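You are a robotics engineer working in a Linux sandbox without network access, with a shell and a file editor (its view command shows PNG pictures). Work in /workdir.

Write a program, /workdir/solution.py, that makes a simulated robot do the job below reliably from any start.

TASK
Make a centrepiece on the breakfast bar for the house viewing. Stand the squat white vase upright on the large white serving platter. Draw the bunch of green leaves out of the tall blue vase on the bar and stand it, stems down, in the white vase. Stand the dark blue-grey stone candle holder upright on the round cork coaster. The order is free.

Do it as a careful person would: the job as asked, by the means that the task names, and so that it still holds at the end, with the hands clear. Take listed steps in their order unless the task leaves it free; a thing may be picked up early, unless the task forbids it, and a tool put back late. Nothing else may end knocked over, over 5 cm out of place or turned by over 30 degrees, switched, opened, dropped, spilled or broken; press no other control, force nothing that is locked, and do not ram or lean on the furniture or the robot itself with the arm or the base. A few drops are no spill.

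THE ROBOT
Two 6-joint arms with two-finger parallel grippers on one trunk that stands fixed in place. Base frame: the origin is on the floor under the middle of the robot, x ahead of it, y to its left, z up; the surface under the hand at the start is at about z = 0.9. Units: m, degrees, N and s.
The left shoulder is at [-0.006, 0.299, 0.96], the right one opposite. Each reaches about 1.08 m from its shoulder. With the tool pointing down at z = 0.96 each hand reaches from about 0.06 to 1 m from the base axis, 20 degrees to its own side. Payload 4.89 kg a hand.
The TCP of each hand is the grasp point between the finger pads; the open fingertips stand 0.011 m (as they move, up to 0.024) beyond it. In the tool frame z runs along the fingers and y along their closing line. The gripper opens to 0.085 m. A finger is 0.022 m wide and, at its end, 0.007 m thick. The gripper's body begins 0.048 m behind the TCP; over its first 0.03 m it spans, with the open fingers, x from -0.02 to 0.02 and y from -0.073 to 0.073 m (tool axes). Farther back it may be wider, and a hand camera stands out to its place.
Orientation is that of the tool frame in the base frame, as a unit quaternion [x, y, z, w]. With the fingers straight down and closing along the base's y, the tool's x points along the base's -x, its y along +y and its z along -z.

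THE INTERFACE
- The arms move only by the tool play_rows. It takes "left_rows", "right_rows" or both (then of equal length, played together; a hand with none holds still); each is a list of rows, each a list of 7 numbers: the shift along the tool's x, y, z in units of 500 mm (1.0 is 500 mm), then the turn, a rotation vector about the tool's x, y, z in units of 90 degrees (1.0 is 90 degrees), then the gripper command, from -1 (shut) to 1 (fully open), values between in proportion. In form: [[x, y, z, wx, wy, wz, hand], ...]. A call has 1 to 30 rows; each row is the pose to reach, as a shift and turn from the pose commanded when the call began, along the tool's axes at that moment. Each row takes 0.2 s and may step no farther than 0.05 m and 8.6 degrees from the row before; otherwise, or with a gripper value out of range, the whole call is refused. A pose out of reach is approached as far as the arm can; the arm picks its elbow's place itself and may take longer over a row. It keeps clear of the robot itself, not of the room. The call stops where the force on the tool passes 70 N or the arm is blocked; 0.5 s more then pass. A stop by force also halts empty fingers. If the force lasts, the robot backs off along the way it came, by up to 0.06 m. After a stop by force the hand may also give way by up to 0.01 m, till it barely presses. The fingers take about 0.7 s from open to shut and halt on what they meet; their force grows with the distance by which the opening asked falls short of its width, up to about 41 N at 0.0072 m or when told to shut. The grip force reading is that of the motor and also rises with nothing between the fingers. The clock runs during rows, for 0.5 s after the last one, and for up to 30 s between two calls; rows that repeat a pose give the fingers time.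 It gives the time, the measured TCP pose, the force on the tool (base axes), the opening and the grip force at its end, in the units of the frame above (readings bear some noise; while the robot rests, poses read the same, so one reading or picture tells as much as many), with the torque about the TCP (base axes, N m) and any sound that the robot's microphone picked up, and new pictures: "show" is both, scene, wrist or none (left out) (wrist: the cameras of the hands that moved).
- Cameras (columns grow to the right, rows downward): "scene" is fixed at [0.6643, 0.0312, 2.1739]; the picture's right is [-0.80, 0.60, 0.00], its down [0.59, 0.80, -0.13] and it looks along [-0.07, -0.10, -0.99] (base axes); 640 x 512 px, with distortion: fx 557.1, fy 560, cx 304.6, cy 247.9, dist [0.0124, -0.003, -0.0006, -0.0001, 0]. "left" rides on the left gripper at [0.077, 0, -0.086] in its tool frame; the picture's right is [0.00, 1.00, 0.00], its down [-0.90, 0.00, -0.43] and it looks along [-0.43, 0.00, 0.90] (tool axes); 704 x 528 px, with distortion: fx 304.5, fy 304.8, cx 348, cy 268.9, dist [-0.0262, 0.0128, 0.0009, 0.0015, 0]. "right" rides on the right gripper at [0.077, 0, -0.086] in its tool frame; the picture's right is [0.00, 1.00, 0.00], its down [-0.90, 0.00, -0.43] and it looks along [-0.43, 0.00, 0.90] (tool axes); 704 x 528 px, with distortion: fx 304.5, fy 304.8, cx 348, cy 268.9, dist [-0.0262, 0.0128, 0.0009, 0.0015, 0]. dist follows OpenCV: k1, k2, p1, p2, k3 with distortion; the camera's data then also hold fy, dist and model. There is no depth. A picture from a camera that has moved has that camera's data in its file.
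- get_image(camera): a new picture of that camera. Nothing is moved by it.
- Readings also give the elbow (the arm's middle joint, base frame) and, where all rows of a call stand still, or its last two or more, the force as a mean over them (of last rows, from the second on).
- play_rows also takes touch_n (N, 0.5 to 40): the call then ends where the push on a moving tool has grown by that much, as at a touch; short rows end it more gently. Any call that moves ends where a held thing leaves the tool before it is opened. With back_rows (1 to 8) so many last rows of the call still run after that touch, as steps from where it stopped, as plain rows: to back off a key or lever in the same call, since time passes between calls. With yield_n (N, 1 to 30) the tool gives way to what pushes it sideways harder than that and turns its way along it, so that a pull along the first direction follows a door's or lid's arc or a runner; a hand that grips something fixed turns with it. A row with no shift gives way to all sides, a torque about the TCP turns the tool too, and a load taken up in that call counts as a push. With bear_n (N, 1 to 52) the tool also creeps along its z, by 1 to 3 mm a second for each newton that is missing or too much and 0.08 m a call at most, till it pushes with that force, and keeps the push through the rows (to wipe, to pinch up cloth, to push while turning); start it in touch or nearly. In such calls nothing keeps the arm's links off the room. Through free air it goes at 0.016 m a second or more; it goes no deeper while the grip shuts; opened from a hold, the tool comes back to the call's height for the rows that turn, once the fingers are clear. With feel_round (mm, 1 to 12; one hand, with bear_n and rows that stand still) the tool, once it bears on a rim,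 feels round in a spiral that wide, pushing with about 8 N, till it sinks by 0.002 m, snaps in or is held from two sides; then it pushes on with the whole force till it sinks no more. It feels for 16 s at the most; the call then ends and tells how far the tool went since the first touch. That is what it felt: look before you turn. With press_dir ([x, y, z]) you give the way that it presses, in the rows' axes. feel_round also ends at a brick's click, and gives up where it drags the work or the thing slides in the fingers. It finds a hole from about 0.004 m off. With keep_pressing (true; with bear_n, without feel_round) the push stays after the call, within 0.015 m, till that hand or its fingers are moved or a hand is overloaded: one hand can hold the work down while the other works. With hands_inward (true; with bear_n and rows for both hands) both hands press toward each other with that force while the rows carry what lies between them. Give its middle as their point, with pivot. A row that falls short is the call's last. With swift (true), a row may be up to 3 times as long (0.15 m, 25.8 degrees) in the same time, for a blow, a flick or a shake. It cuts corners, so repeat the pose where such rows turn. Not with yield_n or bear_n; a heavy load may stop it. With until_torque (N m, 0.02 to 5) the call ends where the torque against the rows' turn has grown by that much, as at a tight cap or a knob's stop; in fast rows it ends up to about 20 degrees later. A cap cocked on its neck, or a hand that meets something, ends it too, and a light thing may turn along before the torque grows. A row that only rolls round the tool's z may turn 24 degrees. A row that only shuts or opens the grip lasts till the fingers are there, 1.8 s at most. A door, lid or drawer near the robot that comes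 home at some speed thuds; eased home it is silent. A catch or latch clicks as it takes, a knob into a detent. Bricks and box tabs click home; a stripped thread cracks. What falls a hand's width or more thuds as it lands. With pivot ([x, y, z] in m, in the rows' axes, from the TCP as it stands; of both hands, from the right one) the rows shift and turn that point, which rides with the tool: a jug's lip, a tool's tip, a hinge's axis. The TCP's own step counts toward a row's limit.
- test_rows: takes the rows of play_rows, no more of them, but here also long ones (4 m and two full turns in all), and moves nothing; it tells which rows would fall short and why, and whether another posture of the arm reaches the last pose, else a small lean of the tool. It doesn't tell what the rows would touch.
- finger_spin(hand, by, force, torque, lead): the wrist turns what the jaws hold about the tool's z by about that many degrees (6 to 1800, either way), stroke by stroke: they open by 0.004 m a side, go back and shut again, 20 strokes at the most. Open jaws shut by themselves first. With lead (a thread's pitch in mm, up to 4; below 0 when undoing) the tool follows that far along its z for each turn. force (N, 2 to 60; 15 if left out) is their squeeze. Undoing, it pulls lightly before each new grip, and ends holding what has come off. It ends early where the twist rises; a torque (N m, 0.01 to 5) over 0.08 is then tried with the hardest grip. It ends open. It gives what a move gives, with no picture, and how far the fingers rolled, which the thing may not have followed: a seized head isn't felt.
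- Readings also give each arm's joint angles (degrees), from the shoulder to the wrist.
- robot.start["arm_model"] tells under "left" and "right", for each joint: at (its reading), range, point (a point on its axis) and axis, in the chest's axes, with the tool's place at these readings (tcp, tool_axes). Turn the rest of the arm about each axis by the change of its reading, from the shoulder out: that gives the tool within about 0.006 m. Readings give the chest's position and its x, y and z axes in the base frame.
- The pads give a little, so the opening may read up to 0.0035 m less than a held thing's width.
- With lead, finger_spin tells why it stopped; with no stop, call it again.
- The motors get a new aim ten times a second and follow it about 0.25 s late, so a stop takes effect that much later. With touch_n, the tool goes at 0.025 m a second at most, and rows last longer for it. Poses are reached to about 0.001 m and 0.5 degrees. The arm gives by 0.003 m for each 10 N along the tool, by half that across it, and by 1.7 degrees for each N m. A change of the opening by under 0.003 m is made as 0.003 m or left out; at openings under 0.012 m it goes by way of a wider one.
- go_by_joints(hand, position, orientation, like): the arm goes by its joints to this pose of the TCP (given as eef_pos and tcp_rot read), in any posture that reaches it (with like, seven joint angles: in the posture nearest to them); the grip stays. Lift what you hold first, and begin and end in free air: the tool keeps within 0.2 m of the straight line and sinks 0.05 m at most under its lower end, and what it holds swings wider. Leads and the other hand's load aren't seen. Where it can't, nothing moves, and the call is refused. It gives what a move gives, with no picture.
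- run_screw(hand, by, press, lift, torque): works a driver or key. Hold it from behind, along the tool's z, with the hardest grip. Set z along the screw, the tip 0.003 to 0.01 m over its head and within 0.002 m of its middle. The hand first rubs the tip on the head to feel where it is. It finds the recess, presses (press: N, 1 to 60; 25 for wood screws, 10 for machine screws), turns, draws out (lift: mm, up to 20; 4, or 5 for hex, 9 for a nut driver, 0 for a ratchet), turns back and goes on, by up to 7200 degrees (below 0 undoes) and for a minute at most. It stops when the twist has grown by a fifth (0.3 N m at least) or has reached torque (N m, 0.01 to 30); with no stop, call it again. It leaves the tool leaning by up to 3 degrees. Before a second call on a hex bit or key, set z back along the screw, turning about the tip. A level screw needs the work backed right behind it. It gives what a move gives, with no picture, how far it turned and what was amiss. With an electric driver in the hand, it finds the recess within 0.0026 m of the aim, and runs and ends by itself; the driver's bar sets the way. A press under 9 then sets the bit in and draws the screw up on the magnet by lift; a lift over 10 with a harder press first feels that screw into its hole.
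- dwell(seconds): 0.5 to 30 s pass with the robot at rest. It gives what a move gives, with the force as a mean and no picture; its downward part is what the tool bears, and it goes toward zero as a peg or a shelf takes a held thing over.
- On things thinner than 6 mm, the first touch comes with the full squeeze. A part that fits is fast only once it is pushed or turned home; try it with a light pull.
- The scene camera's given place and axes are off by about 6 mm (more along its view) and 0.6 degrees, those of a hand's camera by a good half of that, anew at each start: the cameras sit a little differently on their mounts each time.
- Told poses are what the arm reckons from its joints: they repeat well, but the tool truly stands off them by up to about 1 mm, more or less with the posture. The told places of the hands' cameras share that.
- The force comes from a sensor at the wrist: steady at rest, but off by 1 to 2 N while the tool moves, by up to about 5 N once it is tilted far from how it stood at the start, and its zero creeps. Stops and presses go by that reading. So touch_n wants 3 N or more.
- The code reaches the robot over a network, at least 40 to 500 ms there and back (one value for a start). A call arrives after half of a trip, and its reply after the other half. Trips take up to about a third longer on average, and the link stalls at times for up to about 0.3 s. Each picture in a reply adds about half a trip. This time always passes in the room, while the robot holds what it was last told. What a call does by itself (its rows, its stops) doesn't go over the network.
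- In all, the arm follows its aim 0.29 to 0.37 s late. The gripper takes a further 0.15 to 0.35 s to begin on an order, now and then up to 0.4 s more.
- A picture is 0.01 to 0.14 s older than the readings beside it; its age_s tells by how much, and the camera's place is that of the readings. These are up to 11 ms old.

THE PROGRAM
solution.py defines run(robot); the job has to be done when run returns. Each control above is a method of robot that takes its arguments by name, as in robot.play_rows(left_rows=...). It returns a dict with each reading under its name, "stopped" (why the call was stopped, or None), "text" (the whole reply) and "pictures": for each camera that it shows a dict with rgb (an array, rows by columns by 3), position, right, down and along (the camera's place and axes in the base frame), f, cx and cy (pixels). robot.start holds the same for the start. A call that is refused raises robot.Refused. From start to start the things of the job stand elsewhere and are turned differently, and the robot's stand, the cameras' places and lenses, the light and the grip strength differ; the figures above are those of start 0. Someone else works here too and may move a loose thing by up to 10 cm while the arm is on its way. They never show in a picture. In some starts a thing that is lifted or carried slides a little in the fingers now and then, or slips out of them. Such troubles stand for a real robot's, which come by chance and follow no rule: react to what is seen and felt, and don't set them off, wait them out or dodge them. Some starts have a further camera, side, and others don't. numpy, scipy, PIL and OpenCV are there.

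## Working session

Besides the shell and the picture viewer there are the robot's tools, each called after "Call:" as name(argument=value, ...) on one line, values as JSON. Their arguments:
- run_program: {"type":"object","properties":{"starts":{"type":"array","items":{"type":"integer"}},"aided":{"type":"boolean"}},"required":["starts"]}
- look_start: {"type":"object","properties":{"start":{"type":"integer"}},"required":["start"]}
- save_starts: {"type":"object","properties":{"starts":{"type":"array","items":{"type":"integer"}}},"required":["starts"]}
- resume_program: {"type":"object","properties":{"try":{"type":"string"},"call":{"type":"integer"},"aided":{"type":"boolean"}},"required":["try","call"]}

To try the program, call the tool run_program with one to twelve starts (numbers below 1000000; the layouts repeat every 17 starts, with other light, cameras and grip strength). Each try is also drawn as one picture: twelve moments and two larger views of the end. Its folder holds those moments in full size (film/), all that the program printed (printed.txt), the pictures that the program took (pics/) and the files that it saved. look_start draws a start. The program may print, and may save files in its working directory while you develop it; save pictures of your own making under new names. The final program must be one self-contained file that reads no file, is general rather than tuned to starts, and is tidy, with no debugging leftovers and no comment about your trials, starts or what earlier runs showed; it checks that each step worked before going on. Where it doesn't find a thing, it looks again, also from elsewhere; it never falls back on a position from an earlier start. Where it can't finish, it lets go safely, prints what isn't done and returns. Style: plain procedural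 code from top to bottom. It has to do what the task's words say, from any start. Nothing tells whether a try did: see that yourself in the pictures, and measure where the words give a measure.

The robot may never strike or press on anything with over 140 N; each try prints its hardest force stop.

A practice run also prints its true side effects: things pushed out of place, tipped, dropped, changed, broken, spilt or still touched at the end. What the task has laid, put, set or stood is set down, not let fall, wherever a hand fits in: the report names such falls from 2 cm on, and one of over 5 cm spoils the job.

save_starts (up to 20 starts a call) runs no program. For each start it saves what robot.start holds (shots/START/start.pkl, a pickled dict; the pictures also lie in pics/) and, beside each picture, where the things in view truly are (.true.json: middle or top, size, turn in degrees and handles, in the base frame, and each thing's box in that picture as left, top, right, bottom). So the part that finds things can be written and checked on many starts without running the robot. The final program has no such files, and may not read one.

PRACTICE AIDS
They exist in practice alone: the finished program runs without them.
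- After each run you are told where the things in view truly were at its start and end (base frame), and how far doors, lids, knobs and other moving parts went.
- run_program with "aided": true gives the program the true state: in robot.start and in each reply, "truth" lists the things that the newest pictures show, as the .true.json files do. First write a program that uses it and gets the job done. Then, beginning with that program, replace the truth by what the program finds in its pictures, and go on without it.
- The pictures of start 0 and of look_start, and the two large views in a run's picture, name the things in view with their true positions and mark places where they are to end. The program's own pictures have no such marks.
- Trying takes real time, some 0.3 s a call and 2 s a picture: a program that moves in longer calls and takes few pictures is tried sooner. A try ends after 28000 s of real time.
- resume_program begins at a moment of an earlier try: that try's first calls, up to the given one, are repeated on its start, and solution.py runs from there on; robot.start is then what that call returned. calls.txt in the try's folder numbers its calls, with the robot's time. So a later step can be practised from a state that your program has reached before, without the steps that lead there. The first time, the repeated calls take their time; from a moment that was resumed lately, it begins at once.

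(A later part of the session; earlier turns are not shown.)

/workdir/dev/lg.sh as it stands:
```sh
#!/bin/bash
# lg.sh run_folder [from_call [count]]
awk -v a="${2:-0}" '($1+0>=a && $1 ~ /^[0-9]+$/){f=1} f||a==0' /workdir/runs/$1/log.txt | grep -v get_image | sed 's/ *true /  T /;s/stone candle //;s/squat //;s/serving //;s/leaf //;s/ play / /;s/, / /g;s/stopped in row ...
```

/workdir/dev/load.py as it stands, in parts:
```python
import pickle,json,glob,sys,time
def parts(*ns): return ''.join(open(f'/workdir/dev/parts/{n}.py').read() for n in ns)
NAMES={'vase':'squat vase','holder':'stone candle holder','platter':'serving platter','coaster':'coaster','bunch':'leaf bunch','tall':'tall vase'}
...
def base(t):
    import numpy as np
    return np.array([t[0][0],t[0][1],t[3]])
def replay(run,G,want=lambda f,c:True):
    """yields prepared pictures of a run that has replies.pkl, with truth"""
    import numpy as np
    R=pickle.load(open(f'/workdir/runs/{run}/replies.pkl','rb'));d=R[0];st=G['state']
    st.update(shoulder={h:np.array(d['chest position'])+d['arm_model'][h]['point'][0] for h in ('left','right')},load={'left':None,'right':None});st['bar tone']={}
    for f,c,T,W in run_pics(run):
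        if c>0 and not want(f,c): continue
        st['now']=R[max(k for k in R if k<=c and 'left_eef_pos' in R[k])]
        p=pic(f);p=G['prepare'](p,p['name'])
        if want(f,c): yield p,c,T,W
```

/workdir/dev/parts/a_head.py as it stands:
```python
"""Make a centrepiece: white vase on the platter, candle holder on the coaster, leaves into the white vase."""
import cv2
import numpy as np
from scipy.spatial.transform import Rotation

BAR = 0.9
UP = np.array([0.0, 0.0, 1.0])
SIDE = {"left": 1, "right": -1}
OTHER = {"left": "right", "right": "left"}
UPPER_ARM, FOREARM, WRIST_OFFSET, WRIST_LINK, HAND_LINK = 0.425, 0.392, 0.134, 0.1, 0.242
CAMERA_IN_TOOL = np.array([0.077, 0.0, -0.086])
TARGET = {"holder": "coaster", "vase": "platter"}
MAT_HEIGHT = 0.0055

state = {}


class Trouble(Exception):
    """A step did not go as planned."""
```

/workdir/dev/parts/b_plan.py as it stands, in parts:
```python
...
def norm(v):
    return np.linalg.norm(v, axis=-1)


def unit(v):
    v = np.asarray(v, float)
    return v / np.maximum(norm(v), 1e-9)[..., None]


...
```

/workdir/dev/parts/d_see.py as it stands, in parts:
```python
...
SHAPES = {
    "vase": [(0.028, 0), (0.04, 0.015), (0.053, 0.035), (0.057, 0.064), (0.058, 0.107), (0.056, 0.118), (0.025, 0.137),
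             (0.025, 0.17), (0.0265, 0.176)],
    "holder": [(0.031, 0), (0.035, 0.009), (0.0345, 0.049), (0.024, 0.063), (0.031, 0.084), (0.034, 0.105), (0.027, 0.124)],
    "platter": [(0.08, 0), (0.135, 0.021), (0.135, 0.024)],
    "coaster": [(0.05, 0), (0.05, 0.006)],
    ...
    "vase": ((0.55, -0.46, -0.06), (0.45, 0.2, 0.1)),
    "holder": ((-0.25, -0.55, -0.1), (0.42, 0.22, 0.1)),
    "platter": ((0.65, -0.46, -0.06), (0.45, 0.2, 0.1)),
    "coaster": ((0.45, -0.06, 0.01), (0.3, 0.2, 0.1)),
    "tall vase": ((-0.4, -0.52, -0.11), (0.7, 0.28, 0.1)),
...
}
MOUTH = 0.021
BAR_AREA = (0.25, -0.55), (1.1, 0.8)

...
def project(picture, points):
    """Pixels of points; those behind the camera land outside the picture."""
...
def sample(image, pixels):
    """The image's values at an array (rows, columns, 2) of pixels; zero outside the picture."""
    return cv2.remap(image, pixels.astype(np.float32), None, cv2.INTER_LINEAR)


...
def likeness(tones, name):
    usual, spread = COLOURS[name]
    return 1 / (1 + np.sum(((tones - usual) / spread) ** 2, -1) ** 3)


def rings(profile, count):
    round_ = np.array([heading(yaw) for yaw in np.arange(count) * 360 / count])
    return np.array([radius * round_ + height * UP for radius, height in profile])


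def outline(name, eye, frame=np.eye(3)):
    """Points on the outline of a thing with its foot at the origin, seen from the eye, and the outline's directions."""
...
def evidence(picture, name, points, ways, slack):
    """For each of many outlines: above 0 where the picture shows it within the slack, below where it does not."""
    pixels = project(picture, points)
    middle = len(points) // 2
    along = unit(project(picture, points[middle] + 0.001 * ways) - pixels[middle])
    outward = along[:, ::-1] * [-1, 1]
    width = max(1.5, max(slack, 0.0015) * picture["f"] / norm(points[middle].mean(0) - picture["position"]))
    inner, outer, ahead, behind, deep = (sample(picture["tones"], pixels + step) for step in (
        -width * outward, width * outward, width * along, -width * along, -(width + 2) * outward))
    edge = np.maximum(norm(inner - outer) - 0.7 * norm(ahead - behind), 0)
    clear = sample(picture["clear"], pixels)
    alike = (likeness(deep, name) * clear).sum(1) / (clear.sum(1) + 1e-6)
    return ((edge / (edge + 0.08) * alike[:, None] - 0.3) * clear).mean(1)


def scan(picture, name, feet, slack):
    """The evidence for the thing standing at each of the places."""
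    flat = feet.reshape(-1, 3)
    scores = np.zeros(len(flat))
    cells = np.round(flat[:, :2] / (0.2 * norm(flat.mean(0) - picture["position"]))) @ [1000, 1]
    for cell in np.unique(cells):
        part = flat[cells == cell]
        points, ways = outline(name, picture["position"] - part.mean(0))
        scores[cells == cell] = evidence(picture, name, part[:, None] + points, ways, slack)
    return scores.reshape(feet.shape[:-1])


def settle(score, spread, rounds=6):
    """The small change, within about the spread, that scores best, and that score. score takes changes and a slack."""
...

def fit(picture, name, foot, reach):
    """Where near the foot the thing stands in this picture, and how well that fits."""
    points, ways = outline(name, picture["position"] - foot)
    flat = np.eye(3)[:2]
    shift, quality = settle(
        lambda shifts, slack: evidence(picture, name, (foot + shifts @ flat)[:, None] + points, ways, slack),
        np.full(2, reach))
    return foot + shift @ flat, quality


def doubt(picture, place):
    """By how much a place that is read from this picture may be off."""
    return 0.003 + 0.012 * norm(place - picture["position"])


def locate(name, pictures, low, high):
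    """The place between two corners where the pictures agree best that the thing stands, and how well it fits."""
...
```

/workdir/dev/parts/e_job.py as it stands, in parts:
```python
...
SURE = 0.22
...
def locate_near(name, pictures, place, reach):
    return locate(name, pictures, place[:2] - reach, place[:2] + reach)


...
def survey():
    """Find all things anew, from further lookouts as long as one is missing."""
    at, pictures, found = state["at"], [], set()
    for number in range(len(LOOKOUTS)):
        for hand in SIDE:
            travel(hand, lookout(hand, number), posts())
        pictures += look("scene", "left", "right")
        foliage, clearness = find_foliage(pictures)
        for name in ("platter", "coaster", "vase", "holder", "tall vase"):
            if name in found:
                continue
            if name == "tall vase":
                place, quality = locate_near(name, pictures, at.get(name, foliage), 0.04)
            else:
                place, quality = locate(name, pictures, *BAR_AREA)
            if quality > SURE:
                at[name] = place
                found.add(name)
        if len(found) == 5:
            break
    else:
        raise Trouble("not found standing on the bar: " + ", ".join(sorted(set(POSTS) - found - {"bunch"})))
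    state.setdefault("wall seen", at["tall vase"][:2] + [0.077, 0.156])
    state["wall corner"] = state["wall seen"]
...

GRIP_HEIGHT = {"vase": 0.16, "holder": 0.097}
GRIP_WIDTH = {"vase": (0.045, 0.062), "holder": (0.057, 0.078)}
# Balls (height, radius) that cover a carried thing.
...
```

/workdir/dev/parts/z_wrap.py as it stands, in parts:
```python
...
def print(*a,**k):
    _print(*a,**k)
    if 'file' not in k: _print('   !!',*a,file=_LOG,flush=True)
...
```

```bash
cd /workdir; dev/lg.sh 013_start0 0 90; grep '#' runs/013_start1/log.txt | head -24
```

```text
  T holder [0.684 -0.322 0.962] -68.0 0 0.9
  T coaster [0.418 0.405 0.903] -119.0 0 0.9
  T vase [0.924 -0.093 0.988] 112.0 0 0.9
  T platter [0.677 -0.057 0.912] -94.0 0 0.9
  T bunch [0.75 -0.37 1.092] -90.0 1 0.906
  T tealight [0.56 0.24 0.908] -90.0 0 0.9
1 2.9 left 10 [0.4192 0.3801 1.3798] F [0.7 -0.4 -0.1] w 0.0851 0.1   
2 5.5 right 8 [0.4198 -0.3801 1.3801] F [-0.1 0.3 -1.3] w 0.0851 0.0   
   # find_foliage [750 -380 1160] 1.88
   # locate platter [673 -54 900] err [-4 3] q 1.75 [0.6 0.61 0.54]
   # locate coaster [417 408 900] err [-1 3] q 1.06 [0.5 0.35 0.21]
   # locate vase [924 -85 900] err [0 8] q 0.88 [0.51 0.22 0.16]
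   # locate holder [683 -317 900] err [-1 5] q 1.04 [0.45 0.35 0.24]
   # locate tall vase [763 -382 900] err  q 0.61 [0.05 0.3 0.26]
   # plan_carry holder 7.0 right p37 y-40 y50
   # plan_carry vase 7.0 right p45 y-20 y-20
6 14.4 right 12 [0.6108 -0.255 1.0698] F [0.2 -0.3 -2.1] w 0.0851 0.0   
  T tall vase [0.758 -0.381 1.013] -90.0 0 0.9
   # locate holder [678 -317 900] err [-6 5] q 0.18 [0.18]
8 17.0 right 5 [0.6418 -0.2867 1.034] F [-0.2 0.0 -2.4] w 0.0851 0.2   
   # locate holder [678 -317 900] err [-6 5] q 0.11 [0.11]
10 19.7 right 6 [0.6779 -0.3173 0.9967] F [-0.1 -0.1 -2.2] w 0.0851 0.1   
11 22.1 right 2 [0.6776 -0.3174 0.9969] F [1.2 1.4 -2.6] w 0.0673 40.5   
  T holder [0.684 -0.323 0.962] -68.0 0 0.9
12 23.3 right 1 [0.6775 -0.3174 0.9968] F [0.7 1.3 -2.4] w 0.0673 40.3   
13 25.7 right 7 [0.6402 -0.2856 1.0399] F [0.0 -0.5 -9.0] w 0.0673 40.3   
  T holder [0.646 -0.29 1.005] -68.0 1 0.942
15 28.2 right 6 [0.6126 -0.1987 1.0399] F [0.1 -0.5 -8.5] w 0.0673 40.5   
  T holder [0.619 -0.202 1.005] -57.0 1 0.943
  T holder [0.62 -0.202 1.005] -57.0 1 0.943
17 30.8 right 6 [0.5845 -0.1122 1.0395] F [0.2 -0.7 -8.9] w 0.0673 40.3   
  T holder [0.592 -0.115 1.005] -46.0 1 0.942
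  T holder [0.592 -0.114 1.005] -46.0 1 0.942
19 33.5 right 6 [0.5564 -0.0256 1.0402] F [-0.2 -0.5 -8.7] w 0.0673 40.0   
  T holder [0.564 -0.026 1.005] -35.0 1 0.943
21 36.0 right 6 [0.5285 0.0618 1.0396] F [0.1 -0.6 -8.8] w 0.067 39.3   
  T holder [0.537 0.063 1.004] -20.0 2 0.941
  T holder [0.537 0.062 1.004] -20.0 2 0.941
23 38.6 right 6 [0.5007 0.1476 1.0401] F [0.0 -0.7 -8.8] w 0.0662 38.1   
  T holder [0.51 0.151 1.004] -6.0 2 0.941
25 41.2 right 6 [0.473 0.2348 1.0395] F [-0.3 -0.4 -8.2] w 0.0662 38.4   
  T holder [0.481 0.239 1.004] 6.0 2 0.94
27 43.8 right 6 [0.4456 0.322 1.0397] F [-0.3 -0.3 -8.3] w 0.0662 38.6   
  T holder [0.453 0.328 1.004] 17.0 2 0.941
29 46.3 right 6 [0.4172 0.4081 1.0403] F [-0.2 -0.4 -7.7] w 0.0655 35.0   
  T holder [0.424 0.416 1.003] 32.0 4 0.939
   # locate coaster [305 405 900] err [-113 0] q -0.00 [-0.0 0.0 0.0]
34 49.2 right 1 [0.4176 0.4085 1.0399] F [-0.3 -0.3 -7.7] w 0.0655 34.7   
  T holder [0.424 0.417 1.003] 32.0 4 0.939
35 51.8 right 8 [0.4178 0.4085 1.0063] F [0.2 0.0 -5.9] w 0.0655 35.1  touch STOP touch
  T holder [0.424 0.417 0.97] 32.0 3 0.906
  T coaster [0.419 0.405 0.903] -119.0 0 0.9
36 53.8 right 2 [0.4178 0.4084 1.0063] F [-0.6 -0.2 -1.6] w 0.0847 0.2   
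  T holder [0.422 0.417 0.968] 29.0 0 0.906
  T coaster [0.419 0.405 0.903] -120.0 0 0.9
37 56.1 right 7 [0.3564 0.3338 1.0774] F [0.2 -0.3 -2.1] w 0.0847 0.0   
39 57.8 left 2 [0.4202 0.3801 1.3798] F [0.6 0.6 -0.2] w 0.0851 0.0   
40 63.3 right 22 [0.4215 -0.3792 1.3807] F [-0.5 0.2 -1.4] w 0.0847 0.1   
   # find_foliage [750 -380 1160] 1.87
   # locate platter [673 -54 900] err [-4 3] q 1.75 [0.6 0.61 0.54]
   # locate coaster [443 722 900] err [24 317] q 0.00 [0.0 0.0 0.0]
   # locate vase [924 -85 900] err [0 8] q 0.85 [0.5 0.22 0.13]
   # locate holder [424 418 905] err [2 1] q 0.59 [0.25 0.31 0.03]
   # locate tall vase [757 -378 900] err [-1 3] q 0.72 [-0.01 0.37 0.36]
44 70.6 left 6 [0.3798 0.2399 1.36] F [0.4 0.8 0.1] w 0.0851 0.0   
45 72.7 right 6 [0.3806 -0.2402 1.3598] F [-0.6 0.1 -0.3] w 0.0847 0.1   
   # find_foliage [750 -380 1160] 3.17
   # locate coaster [248 780 900] err [-171 375] q 0.00 [0.0 0.0 0.0 0.0 0.0 0.0]
49 78.3 left 8 [0.4206 0.2999 1.4204] F [1.5 0.3 -0.9] w 0.0851 0.1   
50 80.9 right 8 [0.4202 -0.2994 1.4198] F [-0.5 0.2 -2.2] w 0.0847 0.0   
   # find_foliage [750 -380 1160] 5.20
   # locate coaster [249 777 900] err [-170 372] q 0.00 [0.0 0.0 0.0 0.0 0.0 0.0 0.0 0.0 0.0]
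   !! not found standing on the bar: coaster
54 87.0 left 5 [0.4201 0.3795 1.3799] F [0.6 -0.6 0.5] w 0.0851 0.0   
55 89.0 right 5 [0.4196 -0.38 1.3796] F [-0.1 0.3 -1.3] w 0.0847 0.0   
   # find_foliage [750 -380 1160] 1.89
   # locate platter [673 -54 900] err [-4 3] q 1.75 [0.6 0.6 0.54]
   # locate coaster [443 732 900] err [24 327] q 0.00 [0.0 0.0 0.0]
   # locate vase [923 -85 900] err [-1 8] q 0.86 [0.5 0.21 0.14]
   # locate holder [423 418 905] err [1 1] q 0.54 [0.25 0.25 0.04]
   # locate tall vase [758 -381 900] err [0 0] q 0.74 [-0.0 0.4 0.34]
59 96.3 left 6 [0.3802 0.2402 1.3604] F [0.6 0.8 -0.1] w 0.0851 0.0   
60 98.4 right 6 [0.3793 -0.2404 1.3601] F [-0.5 -0.3 -0.7] w 0.0847 0.0   
   # find_foliage [750 -380 1160] 3.18
   # locate coaster [248 780 900] err [-171 375] q 0.00 [0.0 0.0 0.0 0.0 0.0 0.0]
64 104.0 left 8 [0.4196 0.2996 1.4205] F [1.5 0.9 -0.2] w 0.0851 0.1   
65 106.6 right 8 [0.4197 -0.2997 1.42] F [-0.4 0.2 -2.3] w 0.0847 0.0   
   # find_foliage [750 -380 1160] 5.21
   # locate coaster [249 778 900] err [-170 373] q 0.00 [0.0 0.0 0.0 0.0 0.0 0.0 0.0 0.0 0.0]
   !! not found standing on the bar: coaster
   # find_foliage [740, -330, 1175] 1.95
   # locate platter [375, 21, 900] err [-2, 0] q 1.64 [0.57, 0.53, 0.55]
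   # locate coaster [388, 504, 900] err [-4, 0] q 0.58 [0.43, 0.15, 0.0]
   # locate vase [648, -16, 900] err [-2, -1] q 1.19 [0.55, 0.43, 0.2]
   # locate holder [681, -272, 900] err [-3, 0] q 0.90 [0.35, 0.29, 0.26]
   # locate tall vase [764, -336, 900] err  q 0.40 [-0.17, 0.29, 0.28]
   # plan_carry holder 7.0 right p37 y-30 y70
   # plan_carry vase 7.0 left p45 y10 y10
   # locate holder [684, -269, 900] err [0, 3] q 0.29 [0.29]
   # locate holder [683, -268, 900] err [-1, 4] q 0.25 [0.25]
   # locate coaster [258, 469, 900] err [-134, -35] q 0.00 [0.0, 0.0, 0.0]
   # find_foliage [740, -330, 1175] 1.94
   # locate platter [375, 20, 900] err [-2, -1] q 1.65 [0.57, 0.52, 0.56]
   # locate coaster [289, -549, 900] err [-102, -1052] q -0.12 [-0.12, 0.0, 0.0]
   # locate vase [648, -16, 900] err [-2, -1] q 1.18 [0.55, 0.42, 0.2]
   # locate holder [386, 518, 906] err [-5, 3] q 0.39 [0.28, 0.11, 0.0]
   # locate tall vase [759, -331, 900] err [1, 0] q 0.59 [-0.18, 0.41, 0.35]
   # find_foliage [740, -340, 1160] 3.33
   # locate coaster [1096, -541, 900] err [705, -1044] q -0.33 [0.0, -0.0, -0.16, 0.0, 0.0, -0.17]
   # find_foliage [740, -330, 1175] 5.47
   # locate coaster [295, -544, 900] err [-96, -1047] q -0.59 [-0.12, 0.0, 0.0, -0.12, 0.0, -0.23, -0.12, 0.0, 0.0]
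   # find_foliage [740, -330, 1175] 1.96
   # locate platter [375, 20, 900] err [-2, -1] q 1.66 [0.57, 0.52, 0.57]
   # locate coaster [289, -549, 900] err [-102, -1052] q -0.12 [-0.12, 0.0, 0.0]
```

```bash
cd /workdir; cat > dev/show.py <<'E'
"""show.py run cols scale call[,call..] [overlay names]: pictures of calls, upright, with true outlines"""
import sys; sys.path.insert(0,'/workdir/dev')
from load import *
exec(parts('a_head','b_plan','c_move','d_see'))
cols,sc=int(sys.argv[1]),float(sys.argv[2]);ims=[]
for a in sys.argv[3:]:
    run,cs=a.split(':')[:2];calls=[int(c) for c in cs.split(',')];names=a.split(':')[2].split(',') if a.count(':')>1 else []
    for p,c,T,W in replay(run,globals(),lambda f,c:c in calls):
        im=p['rgb'][:,:,::-1].copy()
        for n in names:
            if n=='clear': im[p['clear']==0]//=3;continue
            b=base(T[n]);pts,_=outline(n,p['position']-b)
            for u in project(p,b+pts): cv2.circle(im,tuple(u.round().astype(int).tolist()),1,(0,0,255),-1)
        if p['name']!='scene': im=im[::-1,::-1].copy()
        im=cv2.resize(cv2.copyMakeBorder(im,0,528-im.shape[0],0,704-im.shape[1],0),None,fx=sc,fy=sc,interpolation=cv2.INTER_AREA)
        cv2.putText(im,f"{run[4:]} {c} {p['name']}",(3,12),0,0.4,(0,255,255));ims.append(im)
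ims+=[ims[0]*0]*(-len(ims)%cols)
cv2.imwrite('/workdir/dev/m.png',np.vstack([np.hstack(ims[i:i+cols]) for i in range(0,len(ims),cols)]))
E
python3 dev/show.py 4 0.6 013_start0:7,9:holder 013_start0:14,28,31,32,33,38,41,42:coaster 013_start0:3,4
```

```text
(no output)
```

View /workdir/dev/m.png

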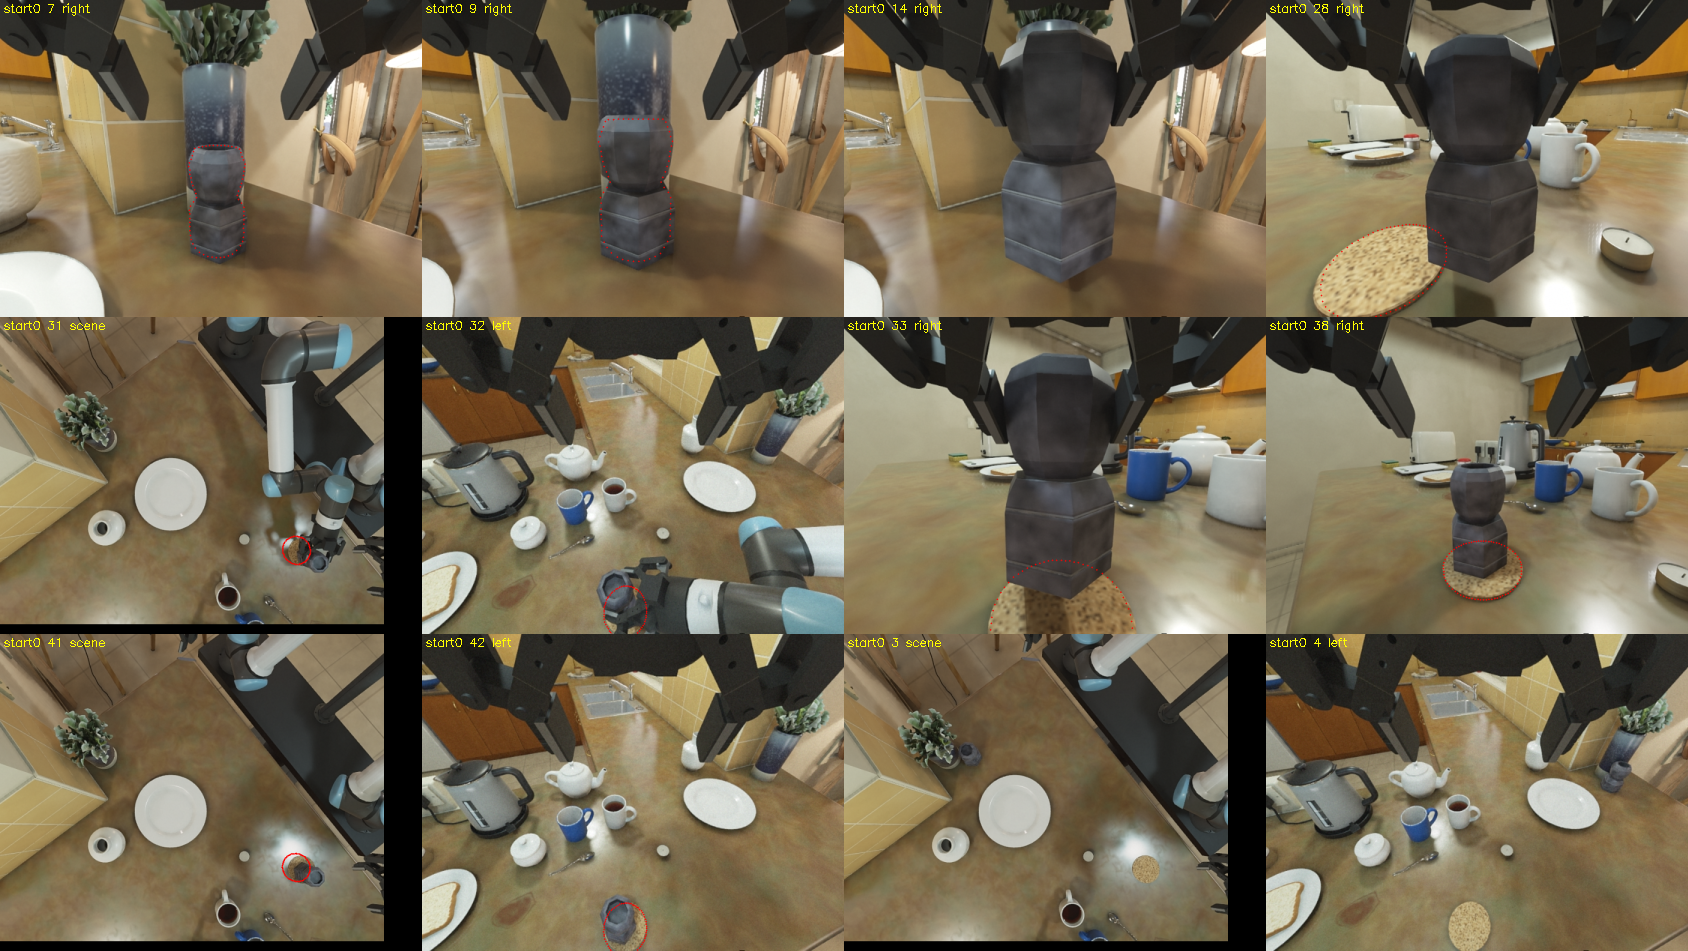

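```bash
cd /workdir; python3 - <<'E'
p='dev/parts/d_see.py';s=open(p).read()
s=s.replace('''MOUTH = 0.021
''','''# How far a true outline may lie from that of the profile: the holder is faceted.
FACETS = {"holder": 0.004}
MOUTH = 0.021
''')
s=s.replace('''max(slack, 0.0015) * picture["f"] / norm(points[middle].mean(0) - picture["position"]))''','''max(slack, FACETS.get(name, 0.0015)) * picture["f"] / norm(points[middle].mean(0) - picture["position"]))''')
s=s.replace('''def scan(picture, name''','''def hide(picture, name, foot):
    """The picture with a thing that stands in it left out of the clear part."""
    clear = picture["clear"].copy()
    corners = foot + rings([(radius + 0.005, height) for radius, height in SHAPES[name]], 16)
    if ((corners - picture["position"]) @ picture["along"]).min() > 0.02:
        for pair in project(picture, np.concatenate([corners[:-1], corners[1:]], 1)):
            cv2.fillConvexPoly(clear, cv2.convexHull(pair.astype(np.int32)), 0)
    return dict(picture, clear=clear)


def scan(picture, name''')
s=s.replace('''def doubt(picture''','''def fit_held(picture, name, foot, axis, closing):
    """The foot and axis of a thing that may have slid and swung between the fingers, and how well they fit."""
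    frame = np.column_stack([np.cross(closing, axis), closing, axis])
    for spread in ([0.008, 0.003, 0.008, 0.1], [0.003, 0.002, 0.003, 0.04]):
        points, ways = outline(name, picture["position"] - foot, frame)
        pivot = GRIP_HEIGHT[name] * frame[:, 2]

        def moved(changes, points):
            turns = Rotation.from_rotvec(changes[:, 3:] * closing).as_matrix()
            return (foot + pivot + changes[:, :3] @ frame.T)[:, None] + np.einsum("nij,pj->npi", turns, points - pivot)

        change, quality = settle(lambda changes, slack: evidence(picture, name, moved(changes, points), ways, slack),
                                 np.array(spread))
        foot = moved(change[None], np.zeros((1, 3)))[0, 0]
        frame = Rotation.from_rotvec(change[3] * closing).as_matrix() @ frame
    return foot, frame[:, 2], quality


def doubt(picture''')
open(p,'w').write(s)
p='dev/parts/e_job.py';s=open(p).read()
s=s.replace('GRIP_HEIGHT = {"vase": 0.16, "holder": 0.097}\n','')
s=s.replace('''("platter", "coaster", "vase", "holder", "tall vase"):
            if name in found:
                continue
            if name == "tall vase":
                place, quality = locate_near(name, pictures, at.get(name, foliage), 0.04)
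            else:
                place, quality = locate(name, pictures, *BAR_AREA)
            if quality > SURE:''','''("vase", "holder", "platter", "coaster", "tall vase"):
            if name in found:
                continue
            views = pictures
            for thing in found & set(TARGET):
                views = [hide(view, thing, at[thing]) for view in views]
            if name == "tall vase":
                place, quality = locate_near(name, pictures, at.get(name, foliage), 0.04)
            else:
                place, quality = locate(name, views, *BAR_AREA)
            if quality > SURE:''')
open(p,'w').write(s)
p='dev/parts/a_head.py';s=open(p).read()
s=s.replace('''MAT_HEIGHT =''','''GRIP_HEIGHT = {"holder": 0.097, "vase": 0.16}
MAT_HEIGHT =''')
open(p,'w').write(s)
E
cat > dev/t18.py <<'E'
import sys,os; sys.path.insert(0,'/workdir/dev')
from load import *
exec(parts('a_head','b_plan','c_move','d_see','e_job'))
state['at']={}
def mm(v): return (v*1000).round().astype(int).tolist()
for run in ['013_start0','013_start1']:
    A=list(replay(run,globals(),lambda f,c:6<c<45))
    for p,c,T,W in A:
        h=base(T['holder']);co=base(T['coaster']);o=f"{c} {p['name']} "
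        if norm(h-co)<0.12:
            b,q=locate_near('coaster',[hide(p,'holder',h)],co,0.13);o+=f"coaster {mm(b-co)} {q:.2f} "
        if p['name']=='right' and W['right']<0.08:
            R=np.column_stack([-p['down'],p['right'],p['along']]);b,ax,q=fit_held(p,'holder',h+[0.004,0.004,0.004],UP,unit(p['right']*[1,1,0]))
            o+=f"held {mm(b+0.062*ax-T['holder'][0])} {np.degrees(np.arccos(ax[2])):.1f}/{T['holder'][2]} {q:.2f}"
        else:
            b,q=locate_near('holder',[p],h,0.13);o+=f"holder {mm(b-h)} {q:.2f} "
        print(o)
E
python3 dev/t18.py
```

```text
7 right holder [-4, 3, 0] 0.34 
9 right holder [-3, 2, 0] 0.27 
14 right held [-10, 9, 7] 0.1/1 0.22
16 right held [-6, 1, 0] 1.6/1 0.21
18 right held [-13, 5, 7] 0.7/1 0.20
20 right held [-14, -1, 6] 2.5/1 0.23
22 right held [-13, 2, 5] 3.0/2 0.21
24 right held [-12, -4, 3] 6.6/2 0.11
26 right held [-16, -7, 9] 1.7/2 -0.03
28 right coaster [-3, 2, 0] 0.23 held [-9, -8, 8] 10.2/2 0.02
30 right coaster [-130, -132, 0] 0.00 held [-7, -11, 7] 2.3/4 0.10
31 scene coaster [-67, 25, 0] 0.00 holder [-18, 25, -39] 0.16 
32 left coaster [-130, -132, 0] 0.00 holder [6, -2, -39] 0.24 
33 right coaster [-130, -132, 0] 0.00 held [-8, -12, 8] 2.6/4 0.10
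38 right coaster [-130, -132, 0] 0.00 holder [2, 2, -6] 0.15 
41 scene coaster [-13, 18, 0] 0.17 holder [-11, 18, -6] 0.27 
42 left coaster [5, -1, 0] 0.07 holder [3, -2, -6] 0.38 
43 right coaster [-47, -3, 0] 0.01 holder [1, 9, -6] 0.03 
7 right holder [-5, 6, 0] 0.33 
9 right holder [5, 0, 0] 0.33 
14 right held [1, 4, -4] 2.1/0 0.28
16 right held [3, 0, -2] 8.4/1 0.36
18 right held [2, 2, 0] 10.7/1 0.26
20 right held [4, 1, -3] 7.5/1 0.30
22 right held [1, 3, -4] 6.6/1 0.27
24 right held [5, 5, -5] 18.0/2 0.38
26 right held [-2, 5, -3] 6.5/2 0.16
28 right coaster [2, 4, 0] 0.13 held [0, -1, 0] 3.1/3 0.18
30 right coaster [-130, -132, 0] 0.00 held [-1, 3, 0] 6.1/3 0.22
31 scene coaster [-133, 4, 0] 0.00 holder [-19, 14, -35] 0.19 
32 left coaster [-130, -132, 0] 0.00 holder [7, 15, -35] 0.12 
33 right coaster [-130, -132, 0] 0.00 held [-2, 3, -1] 2.4/3 0.27
38 right coaster [0, 3, 0] 0.13 holder [-1, 3, -6] 0.20 
41 scene coaster [-11, -6, 0] -0.03 holder [-13, 5, -6] 0.29 
42 left coaster [-130, -132, 0] 0.00 holder [2, 5, -6] 0.13 
43 right coaster [-130, -132, 0] 0.00 holder [-130, -132, -6] 0.00 
```

```bash
cd /workdir; cat > dev/t19.py <<'E'
import sys,os; sys.path.insert(0,'/workdir/dev')
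from load import *
exec(parts('a_head','b_plan','c_move','d_see','e_job'))
state['at']={}
def stats(p,n,b):
    pts,ways=outline(n,p['position']-b);px=project(p,b+pts)[None]
    along=unit(project(p,b+pts+0.001*ways)-px[0]);out=along[:,::-1]*[-1,1];w=max(1.5,0.004*p['f']/norm(b-p['position']))
    cl=sample(p['clear'],px)[0]>0.5
    if cl.sum()<3: return ''
    i,o,a,bh,d=(sample(p['tones'],px+s)[0][cl] for s in(-w*out,w*out,w*along,-w*along,-(w+2)*out))
    e=np.maximum(norm(i-o)-0.7*norm(a-bh),0)
    return f"{n} n{cl.sum()} tone {np.percentile(d,20,0).round(2)} {np.percentile(d,80,0).round(2)} like {likeness(d,n).mean():.2f} edge {(e/(e+0.08)).mean():.2f} "
for run in ['013_start0','013_start1']:
    A=list(replay(run,globals(),lambda f,c:c in (3,4,7,14,26,28,30,38,41,42)))
    for p,c,T,W in A:
        h=base(T['holder']);co=base(T['coaster'])
        print(c,p['name'],stats(hide(p,'holder',h),'coaster',co),stats(p,'holder',h))
E
python3 dev/t19.py
```

```text
3 scene coaster n72 tone [ 0.49 -0.5  -0.06] [ 0.84 -0.05  0.01] like 0.52 edge 0.20  holder n72 tone [-0.35 -0.53 -0.1 ] [ 0.03 -0.07 -0.06] like 0.55 edge 0.37 
4 left coaster n54 tone [ 0.36 -0.12 -0.  ] [ 0.42 -0.07  0.01] like 0.98 edge 0.63  holder n72 tone [-0.35 -0.58 -0.12] [-0.11 -0.5  -0.1 ] like 0.96 edge 0.64 
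7 right  holder n72 tone [-0.52 -0.56 -0.13] [-0.13 -0.43 -0.1 ] like 0.81 edge 0.68 
14 right  holder n52 tone [-0.69 -0.59 -0.12] [-0.19 -0.4  -0.1 ] like 0.69 edge 0.46 
26 right coaster n43 tone [-0.37 -0.07 -0.02] [0.38 0.17 0.  ] like 0.44 edge 0.73  holder n58 tone [-1.03 -0.42 -0.11] [-0.64 -0.37 -0.09] like 0.14 edge 0.42 
28 right coaster n47 tone [ 0.29 -0.1  -0.01] [ 0.45 -0.04  0.01] like 0.88 edge 0.67  holder n57 tone [-0.8  -0.44 -0.11] [-0.57 -0.36 -0.09] like 0.25 edge 0.43 
30 right coaster n20 tone [-0.   -0.11 -0.01] [0.22 0.13 0.01] like 0.33 edge 0.68  holder n62 tone [-0.83 -0.47 -0.12] [-0.49 -0.36 -0.1 ] like 0.37 edge 0.51 
38 right coaster n48 tone [-0.07 -0.1  -0.01] [ 0.19  0.05 -0.  ] like 0.34 edge 0.74  holder n72 tone [-0.68 -0.56 -0.12] [-0.24 -0.33 -0.09] like 0.54 edge 0.74 
41 scene coaster n48 tone [ 0.18 -0.51 -0.07] [ 0.95 -0.14 -0.02] like 0.19 edge 0.32  holder n72 tone [-0.22 -0.65 -0.08] [ 0.14  0.   -0.01] like 0.37 edge 0.63 
42 left coaster n24 tone [ 0.14 -0.12 -0.01] [ 0.37 -0.03  0.01] like 0.69 edge 0.52  holder n72 tone [-0.13 -0.62 -0.11] [ 0.07 -0.37 -0.07] like 0.69 edge 0.64 
3 scene coaster n72 tone [ 0.35 -0.05  0.01] [0.42 0.   0.02] like 0.99 edge 0.49  holder n72 tone [-0.37 -0.51 -0.09] [ 0.02 -0.33 -0.02] like 0.59 edge 0.53 
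4 left coaster n25 tone [ 0.27 -0.06  0.01] [ 0.34 -0.03  0.02] like 0.96 edge 0.79  holder n72 tone [-0.53 -0.56 -0.11] [-0.28 -0.47 -0.1 ] like 0.86 edge 0.68 
7 right  holder n72 tone [-0.53 -0.58 -0.12] [-0.14 -0.43 -0.1 ] like 0.79 edge 0.69 
14 right  holder n50 tone [-0.52 -0.6  -0.12] [-0.24 -0.44 -0.1 ] like 0.82 edge 0.64 
26 right coaster n72 tone [-0.15 -0.1  -0.  ] [0.44 0.07 0.01] like 0.66 edge 0.75  holder n53 tone [-0.64 -0.48 -0.11] [-0.42 -0.43 -0.08] like 0.63 edge 0.61 
28 right coaster n42 tone [ 0.02 -0.09 -0.01] [ 0.37 -0.02  0.01] like 0.67 edge 0.77  holder n62 tone [-0.79 -0.52 -0.12] [-0.4  -0.39 -0.09] like 0.58 edge 0.67 
30 right coaster n19 tone [-0.02 -0.13  0.  ] [0.1  0.1  0.01] like 0.14 edge 0.68  holder n62 tone [-0.59 -0.52 -0.11] [-0.19 -0.37 -0.07] like 0.69 edge 0.60 
38 right coaster n50 tone [ 0.08 -0.11 -0.01] [0.3  0.06 0.01] like 0.59 edge 0.66  holder n72 tone [-0.5  -0.56 -0.11] [ 0.04 -0.38 -0.09] like 0.68 edge 0.68 
41 scene coaster n49 tone [-0.03 -0.04 -0.  ] [0.17 0.05 0.01] like 0.22 edge 0.53  holder n72 tone [-0.44 -0.57 -0.09] [-0.02 -0.32 -0.05] like 0.48 edge 0.59 
42 left coaster n16 tone [-0.14  0.03  0.  ] [0.04 0.12 0.01] like 0.12 edge 0.76  holder n24 tone [-0.34 -0.55 -0.09] [-0.08 -0.32 -0.07] like 0.68 edge 0.66 
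```

```bash
cd /workdir; sed -i 's/"holder": ((-0.25, -0.55, -0.1), (0.42, 0.22, 0.1))/"holder": ((-0.4, -0.5, -0.1), (0.7, 0.23, 0.1))/; s/"coaster": ((0.45, -0.06, 0.01), (0.3, 0.2, 0.1))/"coaster": ((0.3, -0.03, 0.0), (0.55, 0.24, 0.1))/' dev/parts/d_see.py; python3 dev/t18.py; cat dev/t10.py
```

```text
7 right holder [-7, 6, 0] 0.47 
9 right holder [-7, 6, 0] 0.44 
14 right held [-2, 0, 0] 15.7/1 0.38
16 right held [-1, -1, -3] 14.2/1 0.37
18 right held [1, -2, -2] 15.3/1 0.38
20 right held [4, -2, -1] 16.5/1 0.43
22 right held [-1, 0, 0] 12.0/2 0.39
24 right held [1, 1, -5] 13.6/2 0.40
26 right held [-7, -4, 4] 0.4/2 0.31
28 right coaster [-3, 2, 0] 0.29 held [-5, -4, 3] 3.5/2 0.32
30 right coaster [0, -2, 0] 0.07 held [-2, -1, -2] 5.1/4 0.30
31 scene coaster [-10, 22, 0] 0.10 holder [-18, 27, -39] 0.22 
32 left coaster [10, -26, 0] 0.03 holder [9, -4, -39] 0.26 
33 right coaster [0, -2, 0] 0.07 held [-4, -4, -3] 0.2/4 0.31
38 right coaster [2, 1, 0] 0.23 holder [0, -1, -6] 0.37 
41 scene coaster [-8, 17, 0] 0.29 holder [-11, 17, -6] 0.35 
42 left coaster [6, -2, 0] 0.13 holder [3, -3, -6] 0.38 
43 right coaster [-3, 5, 0] 0.09 holder [1, 9, -6] 0.08 
7 right holder [-5, 6, 0] 0.44 
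9 right holder [-4, 6, 0] 0.43 
14 right held [4, 0, -4] 6.9/0 0.39
16 right held [4, 0, -4] 9.7/1 0.45
18 right held [3, 2, -4] 4.7/1 0.44
20 right held [4, 2, -3] 10.1/1 0.44
22 right held [1, 3, -3] 6.2/1 0.40
24 right held [1, 4, -2] 9.9/2 0.48
26 right held [-1, 4, -3] 9.8/2 0.48
28 right coaster [1, 3, 0] 0.18 held [0, 4, -1] 7.5/3 0.44
30 right coaster [-2, 0, 0] 0.11 held [-3, 3, -2] 0.8/3 0.43
31 scene coaster [-9, 0, 0] 0.11 holder [-17, 17, -35] 0.25 
32 left coaster [13, 29, 0] 0.00 holder [7, 15, -35] 0.11 
33 right coaster [-2, 1, 0] 0.12 held [-2, 3, -1] 4.4/3 0.46
38 right coaster [0, 3, 0] 0.27 holder [-4, 10, -6] 0.33 
41 scene coaster [-4, -5, 0] 0.16 holder [-11, 2, -6] 0.41 
42 left coaster [2, 1, 0] 0.06 holder [2, 5, -6] 0.15 
43 right coaster [-130, -132, 0] 0.00 holder [-130, -132, -6] 0.00 
import sys,os; sys.path.insert(0,'/workdir/dev')
from load import *
exec(parts('a_head','b_plan','c_move','d_see'))
for s in eval(sys.argv[1]):
    d,T=shot(s);T['tall vase']=T['tall']
    state.update(now=d,shoulder={h:np.array(d['chest position'])+d['arm_model'][h]['point'][0] for h in SIDE},load={'left':None,'right':None});state['bar tone']={}
    P=[prepare(d['pictures'][c],c) for c in ('scene','left','right')];t0=time.time();o=f'{s:2d}'
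    for name in SHAPES:
        state['fits']=[]
        b,q=locate(name,P,(0.25,-0.55),(1.1,0.8));feet,tot=state['dbg'];far=norm(feet-T[name])>0.05
        o+=f" | {name[:4]} {norm(b-T[name])*1000:3.0f} q{q:.2f} {tot[~far].max():.2f}/{tot[far].max():.2f}"
    print(o,round(time.time()-t0),flush=True)
```

```bash
cd /workdir; python3 - <<'E'
p='dev/parts/d_see.py';s=open(p).read()
a=s.index('def fit(picture');b=s.index('def doubt(')
s=s[:a]+'''def fit(picture, name, foot, reach, freedom=2):
    """Where near the foot the thing is in this picture, and how well that fits. A third freedom is its height."""
    points, ways = outline(name, picture["position"] - foot)
    axes = np.eye(3)[:freedom]
    shift, quality = settle(
        lambda shifts, slack: evidence(picture, name, (foot + shifts @ axes)[:, None] + points, ways, slack),
        np.full(freedom, reach))
    return foot + shift @ axes, quality


'''+s[b:]
open(p,'w').write(s)
p='dev/t18.py';s=open(p).read()
a=s.index("            R=np");b=s.index("        else:")
s=s[:a]+'''            b,q=fit(p,'holder',h+[0.004,0.004,0.008],0.008,3);b,q=fit(p,'holder',b,0.003,3)
            o+=f"held {mm(b-h)} {T['holder'][2]} {q:.2f}"
'''+s[b:]
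open(p,'w').write(s)
p='dev/t10.py';s=open(p).read()
s=s.replace("for name in SHAPES:","state['at']={}\n    for name in ('holder','coaster'):")
open(p,'w').write(s)
E
python3 dev/t18.py | grep held; python3 dev/t10.py "range(17)"
```

```text
14 right held [-5, 3, -4] 1 0.31
16 right held [-7, 1, 0] 1 0.32
18 right held [-5, 0, -1] 1 0.32
20 right held [-10, -1, 0] 1 0.34
22 right held [-7, 0, 2] 2 0.35
24 right held [-5, -2, 1] 2 0.34
26 right held [-8, -2, 2] 2 0.31
28 right coaster [-3, 2, 0] 0.29 held [-5, -5, 2] 2 0.31
30 right coaster [0, -2, 0] 0.07 held [-3, -4, -1] 4 0.31
33 right coaster [0, -2, 0] 0.07 held [-4, -4, -1] 4 0.30
14 right held [0, 3, -5] 0 0.37
16 right held [1, 4, -4] 1 0.40
18 right held [1, 2, -3] 1 0.40
20 right held [1, 3, -3] 1 0.42
22 right held [3, 5, -2] 1 0.39
24 right held [-3, 5, -1] 2 0.44
26 right held [-3, 3, -3] 2 0.40
28 right coaster [1, 3, 0] 0.18 held [-2, 4, -2] 3 0.43
30 right coaster [-2, 0, 0] 0.11 held [-4, 3, 2] 3 0.42
33 right coaster [-2, 1, 0] 0.12 held [-4, 3, 2] 3 0.43
 0 | hold   3 q1.24 1.16/0.06 | coas   2 q1.15 0.98/0.04 2
 1 | hold   2 q1.27 1.18/0.04 | coas   3 q0.92 0.89/0.14 2
 2 | hold   4 q0.94 0.86/0.01 | coas   5 q1.35 1.24/0.03 2
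 3 | hold   5 q1.21 1.15/0.12 | coas   4 q1.13 1.16/0.04 2
 4 | hold   3 q1.08 1.05/0.09 | coas   1 q1.32 1.19/0.01 2
 5 | hold   3 q1.14 1.12/0.20 | coas   4 q0.94 0.96/0.03 2
 6 | hold   2 q1.04 1.02/0.06 | coas   3 q1.27 1.21/0.01 2
 7 | hold   4 q1.07 1.06/0.07 | coas   1 q0.87 0.82/0.04 2
 8 | hold   9 q1.11 0.99/0.10 | coas   4 q0.75 0.73/0.04 2
 9 | hold   3 q1.07 1.03/0.08 | coas   5 q1.31 1.33/0.13 2
10 | hold   6 q1.09 1.01/0.10 | coas   8 q0.92 0.89/0.13 2
11 | hold   2 q1.24 1.11/0.17 | coas   2 q1.33 1.16/0.05 2
12 | hold   5 q1.21 1.17/0.09 | coas   6 q1.08 0.98/0.06 2
13 | hold   4 q1.04 0.98/0.00 | coas   2 q1.39 1.39/0.07 2
14 | hold   4 q0.87 0.80/0.06 | coas   5 q0.86 0.78/0.04 2
15 | hold   1 q1.07 1.07/0.19 | coas   9 q0.98 0.98/0.01 2
16 | hold   6 q1.00 0.94/0.05 | coas   9 q1.23 1.20/0.05 2
```

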